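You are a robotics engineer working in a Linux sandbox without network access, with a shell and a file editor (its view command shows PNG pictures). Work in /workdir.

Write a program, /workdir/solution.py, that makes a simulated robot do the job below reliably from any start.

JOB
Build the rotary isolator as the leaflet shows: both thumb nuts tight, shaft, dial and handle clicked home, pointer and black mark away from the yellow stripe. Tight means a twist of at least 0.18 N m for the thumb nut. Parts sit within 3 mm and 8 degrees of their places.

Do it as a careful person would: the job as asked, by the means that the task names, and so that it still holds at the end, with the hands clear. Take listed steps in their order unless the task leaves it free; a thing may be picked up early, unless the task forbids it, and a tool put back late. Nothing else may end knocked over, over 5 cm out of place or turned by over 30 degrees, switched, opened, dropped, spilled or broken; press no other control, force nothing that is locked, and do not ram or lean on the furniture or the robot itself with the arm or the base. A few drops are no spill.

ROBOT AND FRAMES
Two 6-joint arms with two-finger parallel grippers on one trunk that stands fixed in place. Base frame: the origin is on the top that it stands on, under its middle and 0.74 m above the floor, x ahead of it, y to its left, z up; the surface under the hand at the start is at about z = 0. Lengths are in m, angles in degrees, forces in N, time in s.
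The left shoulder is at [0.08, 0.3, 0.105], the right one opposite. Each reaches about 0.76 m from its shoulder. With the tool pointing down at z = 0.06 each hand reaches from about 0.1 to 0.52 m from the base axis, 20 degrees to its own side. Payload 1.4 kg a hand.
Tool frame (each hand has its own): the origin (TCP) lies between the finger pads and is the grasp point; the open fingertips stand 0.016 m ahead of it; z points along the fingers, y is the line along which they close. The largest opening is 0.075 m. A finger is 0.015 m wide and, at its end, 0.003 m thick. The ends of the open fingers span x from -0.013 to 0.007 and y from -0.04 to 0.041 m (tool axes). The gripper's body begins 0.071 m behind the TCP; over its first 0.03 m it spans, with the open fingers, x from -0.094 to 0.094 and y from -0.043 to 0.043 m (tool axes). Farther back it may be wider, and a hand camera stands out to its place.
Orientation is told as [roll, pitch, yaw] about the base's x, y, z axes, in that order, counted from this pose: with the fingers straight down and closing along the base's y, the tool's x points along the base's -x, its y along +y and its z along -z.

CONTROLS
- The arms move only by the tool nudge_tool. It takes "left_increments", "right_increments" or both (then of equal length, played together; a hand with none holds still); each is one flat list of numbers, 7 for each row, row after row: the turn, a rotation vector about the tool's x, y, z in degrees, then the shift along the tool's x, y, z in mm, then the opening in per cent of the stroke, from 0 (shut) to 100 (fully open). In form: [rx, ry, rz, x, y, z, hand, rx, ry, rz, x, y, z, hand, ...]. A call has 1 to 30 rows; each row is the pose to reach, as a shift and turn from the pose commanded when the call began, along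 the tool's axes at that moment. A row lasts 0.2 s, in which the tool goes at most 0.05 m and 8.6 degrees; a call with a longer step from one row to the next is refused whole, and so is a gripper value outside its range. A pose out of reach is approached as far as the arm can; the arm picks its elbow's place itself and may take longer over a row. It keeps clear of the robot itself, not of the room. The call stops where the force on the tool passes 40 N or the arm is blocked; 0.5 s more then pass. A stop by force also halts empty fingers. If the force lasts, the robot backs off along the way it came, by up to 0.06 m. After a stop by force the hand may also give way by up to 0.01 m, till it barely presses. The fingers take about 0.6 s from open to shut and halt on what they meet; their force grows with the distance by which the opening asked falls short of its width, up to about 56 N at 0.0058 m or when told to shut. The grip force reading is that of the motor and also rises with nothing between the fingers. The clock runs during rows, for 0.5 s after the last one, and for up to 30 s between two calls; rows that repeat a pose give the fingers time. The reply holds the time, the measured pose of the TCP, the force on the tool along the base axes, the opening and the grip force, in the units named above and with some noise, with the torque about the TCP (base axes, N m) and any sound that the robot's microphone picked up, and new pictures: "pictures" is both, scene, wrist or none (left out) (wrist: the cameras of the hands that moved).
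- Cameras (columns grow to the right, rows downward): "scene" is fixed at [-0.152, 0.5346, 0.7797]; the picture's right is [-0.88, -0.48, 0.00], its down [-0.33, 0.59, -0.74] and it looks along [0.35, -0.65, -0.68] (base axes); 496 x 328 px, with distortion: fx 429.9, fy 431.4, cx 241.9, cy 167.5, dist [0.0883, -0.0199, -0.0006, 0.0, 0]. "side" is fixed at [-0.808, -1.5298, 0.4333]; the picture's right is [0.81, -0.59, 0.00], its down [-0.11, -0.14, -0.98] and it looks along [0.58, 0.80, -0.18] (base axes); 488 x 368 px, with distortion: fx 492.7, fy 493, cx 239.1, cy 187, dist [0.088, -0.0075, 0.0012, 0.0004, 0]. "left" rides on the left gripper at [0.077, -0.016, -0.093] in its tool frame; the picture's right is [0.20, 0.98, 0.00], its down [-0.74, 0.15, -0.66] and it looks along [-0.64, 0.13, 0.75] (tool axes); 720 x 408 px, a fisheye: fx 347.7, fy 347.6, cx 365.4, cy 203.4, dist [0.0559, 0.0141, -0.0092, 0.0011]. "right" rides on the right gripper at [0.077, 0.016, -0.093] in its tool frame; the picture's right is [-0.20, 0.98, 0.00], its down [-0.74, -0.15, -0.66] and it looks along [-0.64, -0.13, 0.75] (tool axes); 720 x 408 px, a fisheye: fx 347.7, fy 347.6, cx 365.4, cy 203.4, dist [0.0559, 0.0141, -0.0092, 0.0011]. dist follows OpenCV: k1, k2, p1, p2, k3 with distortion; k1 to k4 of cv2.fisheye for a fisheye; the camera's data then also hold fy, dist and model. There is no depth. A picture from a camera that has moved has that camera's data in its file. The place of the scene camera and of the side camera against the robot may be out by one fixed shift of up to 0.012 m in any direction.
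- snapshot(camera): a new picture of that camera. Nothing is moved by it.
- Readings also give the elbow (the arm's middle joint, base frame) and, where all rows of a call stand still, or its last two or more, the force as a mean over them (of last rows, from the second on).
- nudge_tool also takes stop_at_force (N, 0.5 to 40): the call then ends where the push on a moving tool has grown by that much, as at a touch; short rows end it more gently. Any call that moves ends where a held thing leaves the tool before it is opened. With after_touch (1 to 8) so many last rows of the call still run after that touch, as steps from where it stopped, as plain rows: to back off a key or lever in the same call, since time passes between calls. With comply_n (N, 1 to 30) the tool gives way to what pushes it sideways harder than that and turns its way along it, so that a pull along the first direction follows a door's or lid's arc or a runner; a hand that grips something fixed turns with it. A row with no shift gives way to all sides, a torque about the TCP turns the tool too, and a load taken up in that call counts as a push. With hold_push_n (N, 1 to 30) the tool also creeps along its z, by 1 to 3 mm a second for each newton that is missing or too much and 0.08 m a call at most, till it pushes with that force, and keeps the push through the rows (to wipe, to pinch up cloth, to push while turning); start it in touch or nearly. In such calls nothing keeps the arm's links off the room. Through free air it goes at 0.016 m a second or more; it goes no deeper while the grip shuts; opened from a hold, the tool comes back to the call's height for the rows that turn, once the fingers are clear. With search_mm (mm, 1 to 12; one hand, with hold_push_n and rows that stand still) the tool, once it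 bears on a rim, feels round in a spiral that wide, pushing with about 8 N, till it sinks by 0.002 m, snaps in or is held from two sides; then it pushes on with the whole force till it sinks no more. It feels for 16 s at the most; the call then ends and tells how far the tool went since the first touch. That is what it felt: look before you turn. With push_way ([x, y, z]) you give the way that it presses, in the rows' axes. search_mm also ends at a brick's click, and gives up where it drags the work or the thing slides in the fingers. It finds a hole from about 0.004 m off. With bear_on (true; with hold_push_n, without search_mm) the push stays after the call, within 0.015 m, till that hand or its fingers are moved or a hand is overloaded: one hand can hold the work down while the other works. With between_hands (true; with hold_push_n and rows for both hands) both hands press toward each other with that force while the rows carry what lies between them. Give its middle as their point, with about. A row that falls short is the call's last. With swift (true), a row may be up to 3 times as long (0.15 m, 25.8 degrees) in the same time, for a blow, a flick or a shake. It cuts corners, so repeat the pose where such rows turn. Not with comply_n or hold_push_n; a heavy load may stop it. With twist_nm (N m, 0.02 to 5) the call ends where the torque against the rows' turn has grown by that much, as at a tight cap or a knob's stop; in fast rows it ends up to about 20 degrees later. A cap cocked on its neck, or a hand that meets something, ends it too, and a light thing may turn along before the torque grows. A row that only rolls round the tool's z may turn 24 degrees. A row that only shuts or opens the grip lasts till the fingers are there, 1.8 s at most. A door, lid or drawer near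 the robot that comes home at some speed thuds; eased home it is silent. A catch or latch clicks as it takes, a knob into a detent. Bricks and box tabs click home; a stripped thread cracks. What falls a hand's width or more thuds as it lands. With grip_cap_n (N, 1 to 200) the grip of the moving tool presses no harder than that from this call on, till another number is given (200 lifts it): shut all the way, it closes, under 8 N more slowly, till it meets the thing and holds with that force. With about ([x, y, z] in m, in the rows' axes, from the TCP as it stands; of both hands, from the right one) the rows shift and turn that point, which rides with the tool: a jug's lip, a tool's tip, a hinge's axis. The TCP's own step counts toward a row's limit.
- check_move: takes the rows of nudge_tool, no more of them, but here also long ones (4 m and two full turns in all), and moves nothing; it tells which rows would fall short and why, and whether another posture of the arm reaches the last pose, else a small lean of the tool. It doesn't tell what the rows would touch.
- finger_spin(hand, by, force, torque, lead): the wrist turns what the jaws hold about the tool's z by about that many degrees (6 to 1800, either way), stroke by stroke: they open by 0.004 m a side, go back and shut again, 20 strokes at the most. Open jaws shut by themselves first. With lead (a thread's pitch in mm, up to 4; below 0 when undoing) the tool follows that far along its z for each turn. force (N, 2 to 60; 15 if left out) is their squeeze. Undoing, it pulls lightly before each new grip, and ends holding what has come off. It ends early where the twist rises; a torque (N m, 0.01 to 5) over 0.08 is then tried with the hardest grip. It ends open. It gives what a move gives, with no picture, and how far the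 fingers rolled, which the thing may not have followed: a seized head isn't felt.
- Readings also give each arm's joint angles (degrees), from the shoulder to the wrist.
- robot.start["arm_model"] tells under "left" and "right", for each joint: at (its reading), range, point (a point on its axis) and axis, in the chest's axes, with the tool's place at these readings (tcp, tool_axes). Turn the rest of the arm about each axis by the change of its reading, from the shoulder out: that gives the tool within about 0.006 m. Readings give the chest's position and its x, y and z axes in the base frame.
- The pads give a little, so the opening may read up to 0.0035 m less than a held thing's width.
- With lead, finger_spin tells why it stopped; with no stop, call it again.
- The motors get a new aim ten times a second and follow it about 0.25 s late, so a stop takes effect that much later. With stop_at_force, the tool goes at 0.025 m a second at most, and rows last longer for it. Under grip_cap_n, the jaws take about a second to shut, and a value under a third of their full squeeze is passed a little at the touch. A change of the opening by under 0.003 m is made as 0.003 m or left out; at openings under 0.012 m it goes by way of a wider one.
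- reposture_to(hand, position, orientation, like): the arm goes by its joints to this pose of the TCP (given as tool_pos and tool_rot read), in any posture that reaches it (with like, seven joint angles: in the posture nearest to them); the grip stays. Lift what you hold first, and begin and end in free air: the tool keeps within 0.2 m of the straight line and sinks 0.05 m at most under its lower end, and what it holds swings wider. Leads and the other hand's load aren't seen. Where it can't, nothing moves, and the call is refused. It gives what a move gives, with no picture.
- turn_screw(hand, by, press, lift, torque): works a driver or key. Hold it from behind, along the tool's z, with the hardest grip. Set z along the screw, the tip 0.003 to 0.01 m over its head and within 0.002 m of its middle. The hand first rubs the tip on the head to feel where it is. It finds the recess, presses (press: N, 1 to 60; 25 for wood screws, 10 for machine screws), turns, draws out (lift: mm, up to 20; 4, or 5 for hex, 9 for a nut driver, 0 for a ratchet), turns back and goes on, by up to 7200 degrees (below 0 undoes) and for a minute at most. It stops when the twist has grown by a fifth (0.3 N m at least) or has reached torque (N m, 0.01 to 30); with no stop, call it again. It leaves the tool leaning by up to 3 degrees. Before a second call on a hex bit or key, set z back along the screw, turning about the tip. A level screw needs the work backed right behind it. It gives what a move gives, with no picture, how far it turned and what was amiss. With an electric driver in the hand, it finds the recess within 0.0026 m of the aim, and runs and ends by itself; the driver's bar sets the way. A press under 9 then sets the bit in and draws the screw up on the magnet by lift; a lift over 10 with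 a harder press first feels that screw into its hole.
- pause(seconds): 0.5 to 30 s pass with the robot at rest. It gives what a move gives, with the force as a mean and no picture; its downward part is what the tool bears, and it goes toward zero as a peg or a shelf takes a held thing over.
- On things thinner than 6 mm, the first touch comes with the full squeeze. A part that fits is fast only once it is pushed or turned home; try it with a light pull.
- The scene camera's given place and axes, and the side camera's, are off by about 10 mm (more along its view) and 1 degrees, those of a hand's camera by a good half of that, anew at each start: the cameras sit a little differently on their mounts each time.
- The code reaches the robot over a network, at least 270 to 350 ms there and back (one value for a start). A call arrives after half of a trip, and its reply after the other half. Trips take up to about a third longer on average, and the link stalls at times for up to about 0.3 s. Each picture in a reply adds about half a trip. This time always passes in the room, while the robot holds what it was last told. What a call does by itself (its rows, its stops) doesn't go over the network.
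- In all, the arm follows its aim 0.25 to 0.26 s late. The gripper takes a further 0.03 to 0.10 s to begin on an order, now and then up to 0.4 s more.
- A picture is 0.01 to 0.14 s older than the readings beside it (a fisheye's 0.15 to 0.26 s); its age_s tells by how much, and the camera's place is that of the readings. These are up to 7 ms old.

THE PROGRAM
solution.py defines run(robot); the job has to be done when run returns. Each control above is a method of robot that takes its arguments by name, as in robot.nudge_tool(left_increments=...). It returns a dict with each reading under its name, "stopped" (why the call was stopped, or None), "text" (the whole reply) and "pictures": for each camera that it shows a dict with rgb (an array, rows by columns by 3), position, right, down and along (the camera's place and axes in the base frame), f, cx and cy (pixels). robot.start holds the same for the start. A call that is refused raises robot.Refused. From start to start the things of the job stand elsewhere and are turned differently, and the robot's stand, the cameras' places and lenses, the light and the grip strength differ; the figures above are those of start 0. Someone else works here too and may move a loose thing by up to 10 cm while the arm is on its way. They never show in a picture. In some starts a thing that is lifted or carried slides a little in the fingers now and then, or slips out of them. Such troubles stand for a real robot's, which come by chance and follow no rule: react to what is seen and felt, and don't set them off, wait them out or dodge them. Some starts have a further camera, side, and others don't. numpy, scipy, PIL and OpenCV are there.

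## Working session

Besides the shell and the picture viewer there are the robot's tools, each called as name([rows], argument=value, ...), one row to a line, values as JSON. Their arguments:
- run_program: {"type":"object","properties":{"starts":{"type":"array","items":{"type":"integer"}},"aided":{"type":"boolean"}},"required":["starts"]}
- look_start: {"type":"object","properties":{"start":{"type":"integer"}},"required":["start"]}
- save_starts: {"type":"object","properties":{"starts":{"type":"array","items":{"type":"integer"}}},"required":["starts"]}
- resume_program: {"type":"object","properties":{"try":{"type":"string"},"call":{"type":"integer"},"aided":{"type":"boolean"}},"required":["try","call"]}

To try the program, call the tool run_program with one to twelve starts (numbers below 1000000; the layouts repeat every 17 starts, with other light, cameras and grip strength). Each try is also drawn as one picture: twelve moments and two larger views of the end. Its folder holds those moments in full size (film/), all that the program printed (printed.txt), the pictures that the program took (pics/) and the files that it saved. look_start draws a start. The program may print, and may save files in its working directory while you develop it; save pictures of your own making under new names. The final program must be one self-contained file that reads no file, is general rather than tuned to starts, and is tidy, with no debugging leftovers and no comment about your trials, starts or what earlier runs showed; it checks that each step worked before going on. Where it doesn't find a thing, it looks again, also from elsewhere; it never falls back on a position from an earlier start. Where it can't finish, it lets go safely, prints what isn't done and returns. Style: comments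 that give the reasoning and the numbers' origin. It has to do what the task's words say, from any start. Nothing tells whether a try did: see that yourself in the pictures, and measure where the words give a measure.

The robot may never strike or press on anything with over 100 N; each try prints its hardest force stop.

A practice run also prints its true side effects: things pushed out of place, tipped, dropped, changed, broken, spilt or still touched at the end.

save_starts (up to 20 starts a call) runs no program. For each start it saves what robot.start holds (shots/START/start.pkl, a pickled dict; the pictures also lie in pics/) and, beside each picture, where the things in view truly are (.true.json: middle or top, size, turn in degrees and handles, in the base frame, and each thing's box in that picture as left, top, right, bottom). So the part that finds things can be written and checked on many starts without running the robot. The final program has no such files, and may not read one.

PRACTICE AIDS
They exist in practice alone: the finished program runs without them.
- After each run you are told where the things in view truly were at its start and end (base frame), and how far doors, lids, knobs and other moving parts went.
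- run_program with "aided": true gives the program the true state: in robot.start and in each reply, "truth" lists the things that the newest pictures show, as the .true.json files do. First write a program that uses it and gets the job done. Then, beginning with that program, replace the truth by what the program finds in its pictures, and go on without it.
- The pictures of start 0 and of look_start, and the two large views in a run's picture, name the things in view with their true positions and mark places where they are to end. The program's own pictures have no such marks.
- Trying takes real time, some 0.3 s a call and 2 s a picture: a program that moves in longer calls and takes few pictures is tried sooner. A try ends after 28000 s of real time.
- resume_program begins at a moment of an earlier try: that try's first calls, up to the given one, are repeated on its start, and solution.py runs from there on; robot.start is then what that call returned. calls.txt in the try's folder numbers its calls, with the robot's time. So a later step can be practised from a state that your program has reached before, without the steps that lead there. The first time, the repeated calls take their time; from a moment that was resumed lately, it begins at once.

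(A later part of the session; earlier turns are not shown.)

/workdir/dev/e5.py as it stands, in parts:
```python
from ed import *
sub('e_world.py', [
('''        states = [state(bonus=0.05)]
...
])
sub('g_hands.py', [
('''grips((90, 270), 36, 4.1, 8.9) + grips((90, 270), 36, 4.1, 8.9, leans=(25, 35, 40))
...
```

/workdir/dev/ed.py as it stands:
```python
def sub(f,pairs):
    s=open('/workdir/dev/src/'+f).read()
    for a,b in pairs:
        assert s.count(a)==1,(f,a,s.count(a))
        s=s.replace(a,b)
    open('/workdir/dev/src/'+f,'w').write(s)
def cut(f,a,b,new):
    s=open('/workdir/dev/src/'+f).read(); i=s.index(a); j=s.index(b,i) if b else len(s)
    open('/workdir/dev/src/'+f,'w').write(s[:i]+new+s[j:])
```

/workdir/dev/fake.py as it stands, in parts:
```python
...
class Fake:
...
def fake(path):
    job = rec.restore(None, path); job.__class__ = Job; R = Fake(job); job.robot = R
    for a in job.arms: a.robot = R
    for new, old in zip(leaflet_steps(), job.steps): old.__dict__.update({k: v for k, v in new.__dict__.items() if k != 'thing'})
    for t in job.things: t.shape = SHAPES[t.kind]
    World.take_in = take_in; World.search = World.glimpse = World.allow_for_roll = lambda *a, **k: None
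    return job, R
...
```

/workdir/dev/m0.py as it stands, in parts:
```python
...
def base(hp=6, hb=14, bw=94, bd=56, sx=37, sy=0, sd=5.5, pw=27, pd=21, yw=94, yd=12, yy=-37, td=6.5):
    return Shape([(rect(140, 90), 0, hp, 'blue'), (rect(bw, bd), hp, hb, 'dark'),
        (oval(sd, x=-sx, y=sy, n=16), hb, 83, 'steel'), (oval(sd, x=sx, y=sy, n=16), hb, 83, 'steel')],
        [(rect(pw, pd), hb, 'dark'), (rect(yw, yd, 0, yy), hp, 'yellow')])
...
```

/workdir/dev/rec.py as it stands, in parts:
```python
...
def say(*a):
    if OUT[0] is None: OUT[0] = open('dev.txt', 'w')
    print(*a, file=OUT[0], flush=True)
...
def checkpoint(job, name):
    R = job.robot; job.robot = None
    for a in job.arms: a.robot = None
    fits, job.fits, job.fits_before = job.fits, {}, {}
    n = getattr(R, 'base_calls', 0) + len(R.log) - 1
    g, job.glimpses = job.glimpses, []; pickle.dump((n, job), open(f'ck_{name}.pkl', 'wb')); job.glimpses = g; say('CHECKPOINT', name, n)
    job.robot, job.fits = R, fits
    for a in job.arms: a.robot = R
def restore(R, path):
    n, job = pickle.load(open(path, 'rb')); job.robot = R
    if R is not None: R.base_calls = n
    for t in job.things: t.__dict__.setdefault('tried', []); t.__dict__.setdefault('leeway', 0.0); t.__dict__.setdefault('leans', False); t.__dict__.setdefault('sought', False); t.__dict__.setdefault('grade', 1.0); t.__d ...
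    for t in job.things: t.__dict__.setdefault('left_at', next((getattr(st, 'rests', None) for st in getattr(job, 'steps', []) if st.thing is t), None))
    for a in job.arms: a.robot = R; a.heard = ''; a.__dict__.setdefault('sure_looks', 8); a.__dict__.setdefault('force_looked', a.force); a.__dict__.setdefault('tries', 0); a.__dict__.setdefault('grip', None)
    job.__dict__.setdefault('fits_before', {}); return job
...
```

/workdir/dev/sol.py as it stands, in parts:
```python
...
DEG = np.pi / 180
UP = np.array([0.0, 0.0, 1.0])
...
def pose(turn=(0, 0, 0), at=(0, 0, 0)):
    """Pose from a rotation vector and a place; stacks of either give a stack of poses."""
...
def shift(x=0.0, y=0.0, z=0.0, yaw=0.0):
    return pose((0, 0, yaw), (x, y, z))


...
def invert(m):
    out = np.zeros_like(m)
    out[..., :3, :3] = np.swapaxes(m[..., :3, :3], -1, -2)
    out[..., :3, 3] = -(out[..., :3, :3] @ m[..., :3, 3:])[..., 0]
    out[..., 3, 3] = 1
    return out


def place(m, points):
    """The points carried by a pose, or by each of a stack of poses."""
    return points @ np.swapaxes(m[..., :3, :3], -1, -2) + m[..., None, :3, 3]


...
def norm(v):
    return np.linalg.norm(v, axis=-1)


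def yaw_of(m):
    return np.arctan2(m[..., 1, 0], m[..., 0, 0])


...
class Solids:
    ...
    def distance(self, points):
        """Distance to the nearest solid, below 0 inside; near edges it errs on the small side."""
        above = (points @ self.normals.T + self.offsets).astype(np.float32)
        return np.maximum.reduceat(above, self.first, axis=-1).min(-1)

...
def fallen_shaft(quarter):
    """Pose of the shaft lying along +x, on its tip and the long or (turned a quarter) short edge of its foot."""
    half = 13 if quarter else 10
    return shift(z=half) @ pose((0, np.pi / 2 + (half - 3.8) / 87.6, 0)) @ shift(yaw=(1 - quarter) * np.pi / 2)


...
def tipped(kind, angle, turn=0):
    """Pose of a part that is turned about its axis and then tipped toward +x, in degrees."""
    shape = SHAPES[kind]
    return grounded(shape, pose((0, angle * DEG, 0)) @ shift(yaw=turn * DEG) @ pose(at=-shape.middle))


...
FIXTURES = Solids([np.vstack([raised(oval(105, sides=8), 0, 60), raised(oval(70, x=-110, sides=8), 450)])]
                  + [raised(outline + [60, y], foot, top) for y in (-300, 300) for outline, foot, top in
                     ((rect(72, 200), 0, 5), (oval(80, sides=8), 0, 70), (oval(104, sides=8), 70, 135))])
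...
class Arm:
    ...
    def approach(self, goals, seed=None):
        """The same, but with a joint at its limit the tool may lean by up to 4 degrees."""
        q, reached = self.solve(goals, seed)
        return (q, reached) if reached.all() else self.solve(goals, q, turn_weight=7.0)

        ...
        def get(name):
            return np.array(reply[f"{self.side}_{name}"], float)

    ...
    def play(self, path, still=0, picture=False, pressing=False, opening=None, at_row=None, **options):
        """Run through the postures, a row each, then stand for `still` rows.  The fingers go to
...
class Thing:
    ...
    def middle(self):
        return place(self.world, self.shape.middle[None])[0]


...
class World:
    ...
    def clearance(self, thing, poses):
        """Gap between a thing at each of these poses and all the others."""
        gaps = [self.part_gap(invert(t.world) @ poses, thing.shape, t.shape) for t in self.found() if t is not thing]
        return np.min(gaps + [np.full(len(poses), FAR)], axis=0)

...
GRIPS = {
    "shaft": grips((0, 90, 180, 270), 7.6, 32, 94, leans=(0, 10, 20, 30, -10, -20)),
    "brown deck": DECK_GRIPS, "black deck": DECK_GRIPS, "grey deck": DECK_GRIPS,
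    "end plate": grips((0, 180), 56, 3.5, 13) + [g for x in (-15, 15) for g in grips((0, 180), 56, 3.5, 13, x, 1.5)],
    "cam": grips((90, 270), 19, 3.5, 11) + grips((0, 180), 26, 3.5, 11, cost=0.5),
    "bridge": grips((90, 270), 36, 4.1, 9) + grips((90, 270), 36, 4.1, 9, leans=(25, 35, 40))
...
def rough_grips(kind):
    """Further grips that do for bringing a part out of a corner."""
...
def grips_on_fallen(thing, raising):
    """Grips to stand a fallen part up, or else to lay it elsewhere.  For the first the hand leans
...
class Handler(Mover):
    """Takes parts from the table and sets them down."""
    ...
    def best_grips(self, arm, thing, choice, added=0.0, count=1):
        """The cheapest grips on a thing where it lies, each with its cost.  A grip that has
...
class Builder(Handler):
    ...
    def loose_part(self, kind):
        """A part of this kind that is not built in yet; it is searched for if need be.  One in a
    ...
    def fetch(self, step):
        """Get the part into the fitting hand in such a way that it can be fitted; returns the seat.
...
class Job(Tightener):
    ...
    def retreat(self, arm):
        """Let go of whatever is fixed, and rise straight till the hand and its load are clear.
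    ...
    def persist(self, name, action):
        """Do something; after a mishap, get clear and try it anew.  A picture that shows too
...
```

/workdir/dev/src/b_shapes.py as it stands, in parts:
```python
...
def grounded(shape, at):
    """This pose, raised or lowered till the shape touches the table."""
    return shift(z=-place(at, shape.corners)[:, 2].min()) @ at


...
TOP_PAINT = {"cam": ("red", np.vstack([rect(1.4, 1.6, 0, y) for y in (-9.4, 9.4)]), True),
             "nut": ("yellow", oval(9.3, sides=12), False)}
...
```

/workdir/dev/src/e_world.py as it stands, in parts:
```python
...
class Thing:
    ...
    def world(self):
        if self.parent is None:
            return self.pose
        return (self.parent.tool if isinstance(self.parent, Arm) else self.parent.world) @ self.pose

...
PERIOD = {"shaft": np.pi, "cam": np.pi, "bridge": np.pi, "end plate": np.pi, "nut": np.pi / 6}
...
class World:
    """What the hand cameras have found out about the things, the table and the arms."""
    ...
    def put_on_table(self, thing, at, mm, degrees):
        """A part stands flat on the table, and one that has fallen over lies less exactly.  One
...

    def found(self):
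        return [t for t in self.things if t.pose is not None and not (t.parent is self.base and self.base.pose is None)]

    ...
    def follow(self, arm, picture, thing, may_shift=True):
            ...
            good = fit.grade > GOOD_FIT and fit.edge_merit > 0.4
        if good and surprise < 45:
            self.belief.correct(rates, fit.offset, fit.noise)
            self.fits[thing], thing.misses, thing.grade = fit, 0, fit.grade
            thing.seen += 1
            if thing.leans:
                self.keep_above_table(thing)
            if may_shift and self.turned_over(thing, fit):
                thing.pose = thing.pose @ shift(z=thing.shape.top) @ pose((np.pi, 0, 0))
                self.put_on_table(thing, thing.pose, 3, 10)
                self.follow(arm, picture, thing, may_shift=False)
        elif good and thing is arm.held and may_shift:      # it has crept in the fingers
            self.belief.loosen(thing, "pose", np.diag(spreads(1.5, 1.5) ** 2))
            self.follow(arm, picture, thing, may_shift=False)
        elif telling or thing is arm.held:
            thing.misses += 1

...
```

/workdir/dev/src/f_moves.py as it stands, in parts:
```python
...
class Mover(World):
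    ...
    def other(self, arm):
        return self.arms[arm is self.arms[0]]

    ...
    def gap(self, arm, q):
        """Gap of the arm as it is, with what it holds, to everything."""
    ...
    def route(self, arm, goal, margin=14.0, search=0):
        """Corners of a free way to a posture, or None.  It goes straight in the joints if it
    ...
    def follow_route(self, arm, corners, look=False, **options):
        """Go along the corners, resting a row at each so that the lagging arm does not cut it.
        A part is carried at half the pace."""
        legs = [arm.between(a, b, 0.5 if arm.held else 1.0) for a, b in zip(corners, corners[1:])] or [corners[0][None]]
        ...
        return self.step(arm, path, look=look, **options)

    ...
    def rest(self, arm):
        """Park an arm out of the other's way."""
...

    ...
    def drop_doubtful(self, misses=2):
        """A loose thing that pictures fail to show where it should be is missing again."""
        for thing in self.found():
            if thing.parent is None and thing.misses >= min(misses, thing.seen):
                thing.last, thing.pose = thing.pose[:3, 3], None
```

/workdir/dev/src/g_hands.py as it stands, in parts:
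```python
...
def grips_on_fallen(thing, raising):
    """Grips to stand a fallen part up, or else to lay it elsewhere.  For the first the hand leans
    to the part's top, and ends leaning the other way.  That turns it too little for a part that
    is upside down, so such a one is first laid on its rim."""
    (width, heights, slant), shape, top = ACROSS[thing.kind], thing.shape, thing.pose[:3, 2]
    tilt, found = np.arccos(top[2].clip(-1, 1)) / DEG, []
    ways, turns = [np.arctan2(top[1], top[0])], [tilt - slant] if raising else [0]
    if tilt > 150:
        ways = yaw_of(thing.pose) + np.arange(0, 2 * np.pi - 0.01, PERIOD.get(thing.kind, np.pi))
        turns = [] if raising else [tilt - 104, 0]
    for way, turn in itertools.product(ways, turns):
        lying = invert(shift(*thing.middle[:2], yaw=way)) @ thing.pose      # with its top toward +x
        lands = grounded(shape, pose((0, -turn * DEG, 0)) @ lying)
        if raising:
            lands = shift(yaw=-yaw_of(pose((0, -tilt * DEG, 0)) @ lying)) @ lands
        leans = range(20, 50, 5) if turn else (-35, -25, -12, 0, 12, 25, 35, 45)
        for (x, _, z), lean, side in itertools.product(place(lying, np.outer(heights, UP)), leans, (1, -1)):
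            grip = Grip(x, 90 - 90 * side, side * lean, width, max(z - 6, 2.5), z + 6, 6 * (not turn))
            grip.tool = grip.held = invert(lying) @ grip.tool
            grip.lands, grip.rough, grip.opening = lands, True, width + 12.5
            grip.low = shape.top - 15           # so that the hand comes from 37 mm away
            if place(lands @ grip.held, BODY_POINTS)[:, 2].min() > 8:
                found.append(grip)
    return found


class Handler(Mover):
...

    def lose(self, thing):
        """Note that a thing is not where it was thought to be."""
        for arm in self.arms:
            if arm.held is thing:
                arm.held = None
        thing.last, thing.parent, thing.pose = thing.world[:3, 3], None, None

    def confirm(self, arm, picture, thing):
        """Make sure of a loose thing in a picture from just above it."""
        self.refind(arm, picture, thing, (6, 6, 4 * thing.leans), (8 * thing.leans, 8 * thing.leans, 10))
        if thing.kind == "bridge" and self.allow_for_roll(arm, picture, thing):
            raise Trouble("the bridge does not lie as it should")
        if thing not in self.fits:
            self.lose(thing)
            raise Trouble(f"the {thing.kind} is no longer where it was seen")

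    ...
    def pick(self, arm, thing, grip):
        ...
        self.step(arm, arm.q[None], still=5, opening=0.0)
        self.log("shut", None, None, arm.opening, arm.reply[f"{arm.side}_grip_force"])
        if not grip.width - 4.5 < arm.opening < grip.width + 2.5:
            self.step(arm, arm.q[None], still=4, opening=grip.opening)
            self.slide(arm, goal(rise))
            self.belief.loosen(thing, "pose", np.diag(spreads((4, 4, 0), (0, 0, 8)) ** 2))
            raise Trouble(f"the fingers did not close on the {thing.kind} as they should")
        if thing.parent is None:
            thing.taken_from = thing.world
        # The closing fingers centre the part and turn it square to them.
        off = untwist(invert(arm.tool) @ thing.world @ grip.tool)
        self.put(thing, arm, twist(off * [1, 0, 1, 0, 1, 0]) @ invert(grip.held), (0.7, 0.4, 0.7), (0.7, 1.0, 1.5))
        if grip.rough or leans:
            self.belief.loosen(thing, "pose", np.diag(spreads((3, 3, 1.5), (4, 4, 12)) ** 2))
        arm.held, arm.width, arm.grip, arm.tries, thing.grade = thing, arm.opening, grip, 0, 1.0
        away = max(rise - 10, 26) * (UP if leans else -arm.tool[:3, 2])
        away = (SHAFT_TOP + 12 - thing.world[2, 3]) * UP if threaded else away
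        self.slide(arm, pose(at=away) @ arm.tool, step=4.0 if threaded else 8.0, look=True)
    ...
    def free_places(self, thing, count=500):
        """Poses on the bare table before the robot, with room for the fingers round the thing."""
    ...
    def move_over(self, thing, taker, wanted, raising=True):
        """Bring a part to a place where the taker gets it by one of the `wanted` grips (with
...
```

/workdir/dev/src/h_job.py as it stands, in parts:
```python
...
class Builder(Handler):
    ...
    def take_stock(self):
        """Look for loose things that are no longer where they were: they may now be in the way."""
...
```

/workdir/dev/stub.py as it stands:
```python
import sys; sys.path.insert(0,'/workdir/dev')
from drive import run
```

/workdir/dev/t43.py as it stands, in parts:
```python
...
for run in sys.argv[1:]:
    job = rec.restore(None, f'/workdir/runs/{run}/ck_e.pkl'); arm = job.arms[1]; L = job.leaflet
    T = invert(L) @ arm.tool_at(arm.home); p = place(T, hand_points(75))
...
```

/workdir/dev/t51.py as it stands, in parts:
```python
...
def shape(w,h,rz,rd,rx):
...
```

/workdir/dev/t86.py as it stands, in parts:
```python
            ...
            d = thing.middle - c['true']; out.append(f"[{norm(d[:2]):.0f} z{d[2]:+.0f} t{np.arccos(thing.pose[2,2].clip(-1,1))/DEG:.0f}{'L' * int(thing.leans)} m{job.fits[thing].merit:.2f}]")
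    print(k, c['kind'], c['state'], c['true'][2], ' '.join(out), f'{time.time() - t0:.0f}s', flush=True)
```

```bash
cd /workdir/dev; export OMP_NUM_THREADS=1; cat > e9.py <<'EOF'
from ed import *
cut('g_hands.py', '    def lose(self, thing):', '    def confirm(', '')
sub('f_moves.py', [("""                thing.last, thing.pose = thing.pose[:3, 3], None""", """                self.lose(thing)""")])
sub('e_world.py', [
("""    def found(self):""", '''    def lose(self, thing):
        """Note that a thing is not where it was thought to be.  If it was only glimpsed there after
        it fell, the place where it fell stays the better lead."""
        for arm in self.arms:
            if arm.held is thing:
                arm.held = None
        if thing.parent or thing.seen > 2 or not thing.handled:
            thing.last = thing.world[:3, 3]
        thing.parent = thing.pose = None

    def found(self):'''),
("""                thing.pose = thing.pose @ shift(z=thing.shape.top) @ pose((np.pi, 0, 0))
                self.put_on_table(thing, thing.pose, 3, 10)
""", """                over = pose((np.pi * (thing.pose[2, 2] > 0), 0, 0)) @ pose(at=-thing.shape.middle)
                at = shift(*thing.middle, yaw_of(thing.pose)) @ over
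                self.put_on_table(thing, at if thing.leans else grounded(thing.shape, at), 3, 10)
"""),
])
sub('g_hands.py', [("""            thing.taken_from = thing.world
""", """            thing.taken_from, thing.searches = thing.world, 0
""")])
sub('../rec.py', [("t.__dict__.setdefault('leans', False);", "t.__dict__.setdefault('leans', False); t.__dict__.setdefault('searches', 0);")])
EOF
python e9.py; bash build.sh; diff src_051/e_world.py src/e_world.py | grep -n "vacant"; cat drive.py; cat fake.py | head -80
```

```text
109:<         return spots[self.vacant(spots)][:6]
118:>         spots = list(spots[self.vacant(spots)][:6])
228:<             if credit > 1 and thing is not None and self.vacant(at[None, :3, 3])[0]:
236:>             free = self.unclaimed(eye, middle, sought.kind, taken) if leans else self.vacant(middle * [1, 1, 0])
"""development driver: optional resume from a checkpoint, optional last step"""
import json, traceback, resource, time, rec
from sol import *
def run(robot):
    cfg = json.load(open('/workdir/dev/cfg.json')); R = rec.Rec(robot); rec.record_snaps(); t0 = time.time()
    job = None
    if cfg.get('raw'):
        import raw; return getattr(raw, cfg['raw'])(robot)
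    try:
        if cfg.get('many'):
            import pickle
            here = np.r_[robot.start['left_tool_pos'], robot.start['right_tool_pos']] * 1000
            def far(c):
                j = pickle.load(open('/workdir/runs/' + c['ck'], 'rb'))[1]
                return norm(np.r_[j.arms[1].read[:3, 3], j.arms[0].read[:3, 3]] - here)
            cfg = min(cfg['many'], key=far); print(cfg)
        if cfg.get('ck'):
            job = rec.restore(R, '/workdir/runs/' + cfg['ck']); job.__class__ = Job
            for new, old in zip(leaflet_steps(), job.steps): old.__dict__.update({k: v for k, v in new.__dict__.items() if k != 'thing'})
            for t in job.things: t.shape = SHAPES[t.kind]
            job.done -= cfg.get('redo', 0)
        else:
            job = Job(R); job.persist('survey', job.explore); job.done = 0; rec.checkpoint(job, 'e')
            if job.missing() or job.leaflet is None: print('missing', [t.kind for t in job.missing()], job.leaflet is None)
        if cfg.get('exp'):
            import exps; getattr(exps, cfg['exp'])(job, R)
        else:
            for step in job.steps[job.done:cfg.get('until', 99)]:
                job.persist(step.kind, lambda: job.carry_out(step)); job.done += 1; rec.checkpoint(job, f'{job.done}')
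    except Trouble as e: print('STOP', e)
    except Exception: print(traceback.format_exc()[-700:])
    try:
        if job and not cfg.get('exp'): job.wind_up()
    except Exception: print(traceback.format_exc()[-700:])
    R.save(); print('done', getattr(job, 'done', None), 'cpu', round(time.process_time()), 'wall', round(time.time() - t0), 'MB', resource.getrusage(0).ru_maxrss >> 10)
"""a kinematic stand-in for the robot with perfect sight, to test the planning from a checkpoint"""
import sys, time, pickle, traceback, rec, sol
from sol import *
class Fake:
    class Refused(Exception): pass
    def __init__(s, job): s.job = job; s.cmd = {}; s.calls = 0; s.pics = 0; s.rows = 0; s.log = []; s.base_calls = 0
    def check_move(s, **k): return {'text': 'every row is in reach'}
    def reply(s, a, T, q, width):
        p = a.side + '_'; j = np.zeros(7); j[JOINTS] = q / DEG
        return {p + 'tool_pos': T[:3, 3] / 1000, p + 'tool_rot': Rotation.from_matrix(T[:3, :3] @ FINGERS_DOWN).as_euler('xyz', degrees=True), p + 'joint angles': j,
                p + 'width': width / 1000, p + 'contact_force': [0, 0, 0], p + 'grip_force': 0, p + 'moment': [0, 0, 0], 'stopped': None, 'text': 'heard: snap', 'pictures': {a.side: None}}
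    def nudge_tool(s, **k):
        a = s.job.arms['left_increments' in k]; r = np.array(k[a.side + '_increments']).reshape(-1, 7); s.calls += 1; s.rows += len(r); s.pics += 'pictures' in k
        assert len(r) <= 30
        d = np.diff(np.vstack([np.zeros(7), r]), axis=0)
        assert k.get("swift") and norm(d[:, :3]).max() < 25 or norm(d[:, 3:6]).max() <= 50 and np.where(norm(d[:, :2]) + norm(d[:, 3:5]) < 1e-2, norm(d[:, :3]) / 24, norm(d[:, :3]) / 8.6).max() <= 1, d
        C = s.cmd.get(a.side, a.read); q = a.q
        for x in r: T = C @ pose(x[:3] * DEG, x[3:6]); q, m = a.descend_on(T, q, 6)
        s.cmd[a.side] = T; w = r[-1, 6] * 0.75
        if w == 0:
            if a.held: w = a.width
            else:
                tool = a.tool_at(q); t = min(s.job.found()[1:], key=lambda t: t.shape.distance(place(invert(t.world) @ tool, np.array([[0, 0, 14.]])))[0])
                w = 6.1 if t.kind == "shaft" else min(GRIPS[t.kind] + rough_grips(t.kind), key=lambda g: norm(untwist(invert(t.world @ g.tool) @ tool) * [1, 1, 1, 50, 50, 50])).width - 1.5
        out = s.reply(a, T, q, w)
        if 'twist_nm' in k and min(t.pose[2, 3] for t in s.job.things if t.kind == 'nut' and t.parent is s.job.base and norm(t.middle - a.tool[:3, 3]) < 30) < PLATE_TOP + 0.01: out['stopped'] = 'torque'
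        return out
def take_in(self, arm, data): self.fits = {t: None for t in self.found()}
def fake(path):
    job = rec.restore(None, path); job.__class__ = Job; R = Fake(job); job.robot = R
    for a in job.arms: a.robot = R
    for new, old in zip(leaflet_steps(), job.steps): old.__dict__.update({k: v for k, v in new.__dict__.items() if k != 'thing'})
    for t in job.things: t.shape = SHAPES[t.kind]
    World.take_in = take_in; World.search = World.glimpse = World.allow_for_roll = lambda *a, **k: None
    return job, R
if __name__ == '__main__':
  for path in sys.argv[1:]:
    job, R = fake('/workdir/runs/' + path); rec.OUT[0] = open('/tmp/fake_' + path.split('/')[0] + '.txt', 'w'); t0 = time.time(); out = []
    for step in job.steps[job.done:]:
        c = R.calls
        try: job.persist(step.kind, lambda: job.carry_out(step)); out.append(f'{step.kind[:5]}:{R.calls - c}')
        except Trouble as e: out.append(f'{step.kind} TROUBLE {e}'); break
    job.wind_up(); import resource
    print(resource.getrusage(0).ru_maxrss >> 10, 'MB', path, ' '.join(out), f'| {R.calls} calls {R.pics} pics {R.rows} rows {time.time() - t0:.0f} s')
```

```bash
cd /workdir/dev; export OMP_NUM_THREADS=1; cat > t90.py <<'EOF'
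"""offline: bring parts from odd stances into the fitting hand"""
import sys, time, rec, fake
from sol import *
pick = Handler.pick
def pick2(self, arm, thing, grip): self.robot.w = grip.width - 1.5; return pick(self, arm, thing, grip)
Handler.pick = pick2
nt = fake.Fake.nudge_tool
def nt2(s, **k):
    out = nt(s, **k); side = 'left' if 'left_increments' in k else 'right'
    if k[side + '_increments'][-1] == 0: out[side + '_width'] = s.w / 1000
    return out
fake.Fake.nudge_tool = nt2
lg = Handler.let_go
def lg2(self, arm, away, parent, at, mm, deg):
    t = arm.held; tilt = np.arccos(at[2, 2].clip(-1, 1)) / DEG
    if 98 < tilt < 110 and t.kind != 'shaft':
        ax = np.cross(UP, at[:3, 2]); m = place(at, t.shape.middle[None])[0]
        at = grounded(t.shape, pose(at=m) @ pose(ax / norm(ax) * (90 - tilt) * DEG) @ pose(at=-m) @ at)
    return lg(self, arm, away, parent, at, mm, deg)
Handler.let_go = lg2
rng = np.random.default_rng(int(sys.argv[1]))
for run in sys.argv[2:]:
  for kind, st in [('cam', tipped('cam', 180)), ('nut', tipped('nut', 180)), ('cam', tipped('cam', 90)), ('nut', tipped('nut', 90, 15)), ('dial', tipped('dial', 44)), ('handle', tipped('handle', 127.4)), ('handle', tipped('handle', 90, 45)), ('shaft', fallen_shaft(0))]:
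    job, R = fake.fake(f'/workdir/runs/{run}/ck_e.pkl'); rec.OUT[0] = open(f'/tmp/fake_{sys.argv[1]}.txt', 'a'); t0 = time.time()
    step = next(s for s in job.steps if s.kind == kind); thing = job.loose_part(kind)
    for t in job.things:
        if t.kind == kind and t is not thing: t.kind = 'x'; t.pose = None
    job.take_stock = lambda: None
    while True:
        p = thing.middle + rng.uniform(0, 1) * (job.base.middle - thing.middle) + rng.normal(0, 25, 3)
        at = shift(*p[:2], yaw=rng.uniform(0, 6.28)) @ st
        if job.clearance(thing, at[None])[0] > 3 and FIXTURES.distance(place(at, thing.shape.corners)).min() > 5: break
    thing.taken_from = at; job.put_on_table(thing, at, 1, 1); thing.seen = 5; n = []
    mo = job.set_down; job.set_down = lambda *a: (n.append(0), mo(*a))
    try: job.persist(kind, lambda: job.fetch(step)); res = 'ok'
    except Trouble as e: res = 'FAIL'
    print(run, kind, round(np.arccos(st[2, 2].clip(-1, 1)) / DEG), res, 'set downs', len(n), 'clear', round(job.clearance(thing, at[None])[0]), f'{time.time() - t0:.0f}s', flush=True)
EOF
rm -f /tmp/fake_[01].txt; (timeout 280 python t90.py 0 028_start30 028_start31 028_start32 > /tmp/o1.txt 2>&1 & timeout 280 python t90.py 1 028_start33 028_start34 028_start35 > /tmp/o2.txt 2>&1; wait); cat /tmp/o1.txt /tmp/o2.txt | uniq -c | cut -c5-150
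```

```text
  1 028_start30 cam 180 ok set downs 2 clear 30 14s
  1 028_start30 nut 180 ok set downs 2 clear 30 30s
  1 028_start30 cam 90 ok set downs 1 clear 30 7s
  1 028_start30 nut 90 ok set downs 1 clear 15 14s
  1 028_start30 dial 44 ok set downs 1 clear 13 3s
  1 028_start30 handle 127 ok set downs 1 clear 5 8s
  1 028_start30 handle 90 ok set downs 1 clear 22 8s
  1 028_start30 shaft 94 ok set downs 2 clear 6 9s
 16 cam: no hand can get at the cam
  1 028_start31 cam 180 FAIL set downs 0 clear 4 71s
  1 028_start33 cam 180 ok set downs 2 clear 14 18s
  1 028_start33 nut 180 ok set downs 2 clear 30 26s
  1 028_start33 cam 90 ok set downs 1 clear 30 6s
  1 028_start33 nut 90 ok set downs 1 clear 24 12s
  1 028_start33 dial 44 ok set downs 1 clear 11 2s
  1 028_start33 handle 127 ok set downs 2 clear 19 11s
  1 028_start33 handle 90 ok set downs 2 clear 19 11s
  1 028_start33 shaft 94 ok set downs 1 clear 10 4s
 16 cam: no hand can get at the cam
  1 028_start34 cam 180 FAIL set downs 0 clear 30 70s
  1 028_start34 nut 180 ok set downs 2 clear 18 26s
  1 028_start34 cam 90 ok set downs 1 clear 30 6s
  1 028_start34 nut 90 ok set downs 1 clear 29 13s
  1 028_start34 dial 44 ok set downs 0 clear 13 0s
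  1 028_start34 handle 127 ok set downs 1 clear 30 6s
  1 028_start34 handle 90 ok set downs 1 clear 3 6s
  1 028_start34 shaft 94 ok set downs 2 clear 28 11s
  1 028_start35 cam 180 ok set downs 3 clear 11 23s
  1 028_start35 nut 180 ok set downs 2 clear 30 24s
```

```bash
cd /workdir/dev; export OMP_NUM_THREADS=1; cat > t91.py <<'EOF'
"""offline: how often is there a grip on a fallen part"""
import sys, time, rec, fake
from sol import *
rng = np.random.default_rng(int(sys.argv[1])); res = {}
for run in sys.argv[2:]:
  job, R = fake.fake(f'/workdir/runs/{run}/ck_e.pkl'); rec.OUT[0] = open(f'/tmp/fake_{sys.argv[1]}.txt', 'a')
  for kind, st in [('cam', tipped('cam', 180)), ('nut', tipped('nut', 180)), ('cam', tipped('cam', 90)), ('nut', tipped('nut', 90, 15)), ('dial', tipped('dial', 44)), ('handle', tipped('handle', 127.4)), ('handle', tipped('handle', 90, 45)), ('shaft', fallen_shaft(0))]:
    thing = job.loose_part(kind); was = thing.pose; m = thing.middle
    for _ in range(6):
        while True:
            p = m + rng.uniform(0, 1) * (job.base.middle - m) + rng.normal(0, 25, 3)
            at = shift(*p[:2], yaw=rng.uniform(0, 6.28)) @ st
            if job.clearance(thing, at[None])[0] > 1 and FIXTURES.distance(place(at, thing.shape.corners)).min() > 5: break
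        thing.pose = at; ok = 0
        for lee in (20,):
            thing.leeway = lee
            choice = grips_on_fallen(thing, True) + grips_on_fallen(thing, False) if kind != 'dial' else GRIPS[kind] + rough_grips(kind)
            ok = any(job.best_grips(a, thing, choice) for a in job.arms)
        res.setdefault((kind, round(np.arccos(st[2, 2].clip(-1, 1)) / DEG)), []).append((ok, round(job.clearance(thing, at[None])[0])))
    thing.pose = was
for k, v in res.items(): print(k, sum(o for o, _ in v), '/', len(v), sorted(c for o, c in v if not o))
EOF
(timeout 280 python t91.py 0 028_start30 028_start31 028_start32 028_start36 027_start20 028_start38 > /tmp/o1.txt 2>&1 & timeout 280 python t91.py 1 028_start33 028_start34 028_start35 028_start39 028_start40 028_start46 > /tmp/o2.txt 2>&1; wait); cat /tmp/o1.txt /tmp/o2.txt | cut -c1-150
```

```text
('cam', 180) 33 / 36 [7, 23, 24]
('nut', 180) 36 / 36 []
('cam', 90) 35 / 36 [1]
('nut', 90) 35 / 36 [6]
('dial', 44) 36 / 36 []
('handle', 127) 36 / 36 []
('handle', 90) 36 / 36 []
('shaft', 94) 34 / 36 [2, 30]
('cam', 180) 33 / 36 [3, 4, 4]
('nut', 180) 34 / 36 [2, 3]
('cam', 90) 32 / 36 [4, 6, 14, 30]
('nut', 90) 35 / 36 [30]
('dial', 44) 33 / 36 [16, 30, 30]
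('handle', 127) 35 / 36 [30]
('handle', 90) 36 / 36 []
('shaft', 94) 36 / 36 []
```

```bash
cd /workdir/dev; export OMP_NUM_THREADS=1; cat > e9.py <<'EOF'
from ed import *
sub('g_hands.py', [("""    if tilt > 150:
        ways = yaw_of(thing.pose) + np.arange(0, 2 * np.pi - 0.01, PERIOD.get(thing.kind, np.pi))
        turns = [] if raising else [tilt - 104, 0]
""", """    if tilt > 150 and thing.kind in TOP_PAINT:
        if raising:
            return []
        ways, turns = yaw_of(thing.pose) + np.arange(0, 2 * np.pi - 0.01, PERIOD[thing.kind]), [tilt - 104]
        found, over = [copy.copy(g) for g in GRIPS[thing.kind] + rough_grips(thing.kind)], grounded(shape, pose((np.pi, 0, 0)))
        for grip in found:
            grip.tool, grip.held, grip.lands, grip.cost = over @ grip.tool, over @ grip.held, over, grip.cost + 6
""")])
EOF
python e9.py; bash build.sh; cat >> exps.py <<'EOF'


def falls(job, R):
    """let parts fall, often turned over, and fetch them again"""
    import time; t0 = time.time(); arm = job.fitter; job.ATTEMPTS = 10
    rng = np.random.default_rng(int(abs(arm.q[0]) * 1e7) % 100000)
    kinds = list(rng.permutation(['cam', 'nut', 'handle', 'dial'])) + [rng.choice(['brown deck', 'end plate', 'black deck'])] + list(rng.permutation(['cam', 'nut', 'handle', 'dial', 'shaft', 'bridge', 'grey deck']))
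    out, n = [], 0
    for kind in kinds:
        step = next(s for s in job.steps if s.kind == kind)
        try:
            if time.time() - t0 > 1500: break
            seat = job.persist(kind, lambda: (job.take_stock(), job.fetch(step))[1]); thing = arm.held
            for again in range(2):
                if time.time() - t0 > 1500: break
                # a place to fall at: over the base's edge or some other part, or else turned well over
                goal = None
                for _ in range(200):
                    turn = rng.random() < 0.7 and kind in ('cam', 'nut', 'handle', 'dial')
                    if turn:
                        at = job.free_places(thing, 40)[0]; a = rng.uniform(0, 6.28)
                        at = shift(*at[:2, 3], rng.uniform(60, 130), yaw_of(at)) @ pose(np.array([np.cos(a), np.sin(a), 0]) * rng.uniform(50, 110) * DEG)
                    else:
                        o = job.base if rng.random() < 0.6 else rng.choice([t for t in job.found() if t.parent is None])
                        at = shift(*(o.middle[:2] + rng.normal(0, 0.45 * o.shape.radius, 2)), o.shape.top + 20, rng.uniform(0, 6.28))
                    q, ok = arm.approach(at @ invert(thing.pose))
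                    if ok and job.gap(arm, q[None])[0] > 12:
                        corners = job.route(arm, q)
                        if corners: break
                else: break
                job.rest(job.other(arm)); job.follow_route(arm, corners); at = thing.world
                arm.play(arm.q[None], still=4, opening=min(arm.width + 14, 75))
                job.lose(thing); thing.tried = []; n += 1; rec.say('DROP', n, kind, at[:3, 3].round(), round(np.arccos(at[2, 2]) / DEG)); job.retreat(arm); rec.checkpoint(job, f'd{n}')
                others = job.unbuilt; job.unbuilt = lambda k: [t for t in others(k) if t is thing or k != kind]
                states = []; pick = job.pick
                def noted(a, t, g): states.append(f"{np.arccos(t.world[2, 2].clip(-1, 1)) / DEG:.0f}{'L' * t.leans}"); rec.say('PICK', t.kind, states[-1], t.middle.round(), g.key); pick(a, t, g)
                job.pick = noted; say = rec.say; troubles = []
                import builtins; pr = builtins.print; builtins.print = lambda *a, **k: pr(*a, **k) if k else troubles.append(a)
                try: job.persist(kind, lambda: (job.take_stock(), job.fetch(step))[1]); res = 'ok'
                except (Trouble, Lost) as e: res = 'FAIL'
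                finally: builtins.print = pr; del job.unbuilt, job.pick
                out.append(f"{kind[:4]}[{','.join(states)}]{len(troubles)}{res}"); rec.say('RESULT', n, out[-1])
                if res != 'ok':
                    job.__dict__.setdefault('gone', []).append(thing); job.retreat(arm)
                    World.missing = lambda s: [t for t in s.things if t.pose is None and t not in s.__dict__.get('gone', [])]
                    break
                if states[0] != '0': break
            if arm.held is not None:
                job.persist('away', lambda: arm.held and job.move_over(arm.held, arm, {GRIPS[arm.held.kind][0]: 0.0}))
        except (Trouble, Lost, R.Refused, ValueError) as e:
            rec.say('TROUBLE2', str(e))
            if arm.held is not None: break
    print(' '.join(out))
EOF
grep -n "unbuilt" src/*.py; (timeout 100 python t90.py 0 028_start31 > /tmp/o1.txt 2>&1 & timeout 100 python t90.py 1 028_start34 > /tmp/o2.txt 2>&1; wait); cat /tmp/o1.txt /tmp/o2.txt | uniq -c | cut -c5-150
```

```text
src/h_job.py:56:                              self.unbuilt(step.kind), upright=True)
src/h_job.py:73:    def unbuilt(self, kind):
src/h_job.py:79:        self.insist_on(kind, lambda: self.unbuilt(kind))
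src/h_job.py:80:        thing = min(self.unbuilt(kind), key=lambda t: (t.parent is None, norm(t.middle - self.base.middle)))
  1 028_start31 cam 180 ok set downs 2 clear 25 14s
  1 028_start31 nut 180 ok set downs 2 clear 30 25s
  1 028_start31 cam 90 ok set downs 2 clear 6 13s
  1 028_start31 nut 90 ok set downs 1 clear 7 12s
  1 028_start31 dial 44 ok set downs 0 clear 6 1s
  1 028_start31 handle 127 ok set downs 1 clear 10 7s
  1 028_start31 handle 90 ok set downs 2 clear 7 12s
  1 028_start31 shaft 94 ok set downs 2 clear 10 9s
  1 028_start34 cam 180 ok set downs 3 clear 14 22s
  1 028_start34 nut 180 ok set downs 2 clear 30 28s
  1 cam: no hand can get at the cam
  1 028_start34 cam 90 ok set downs 1 clear 6 11s
  1 028_start34 nut 90 ok set downs 1 clear 7 12s
  1 028_start34 dial 44 ok set downs 0 clear 13 0s
  1 028_start34 handle 127 ok set downs 2 clear 11 15s
  1 028_start34 handle 90 ok set downs 1 clear 25 7s
  1 028_start34 shaft 94 ok set downs 1 clear 11 4s
```

```bash
cd /workdir; sed -i '/^def falls/,$ s/> 1500/> 1150/' dev/exps.py; echo '{"exp":"falls"}' > dev/cfg.json; cp dev/stub.py solution.py
```

```text
(no output)
```

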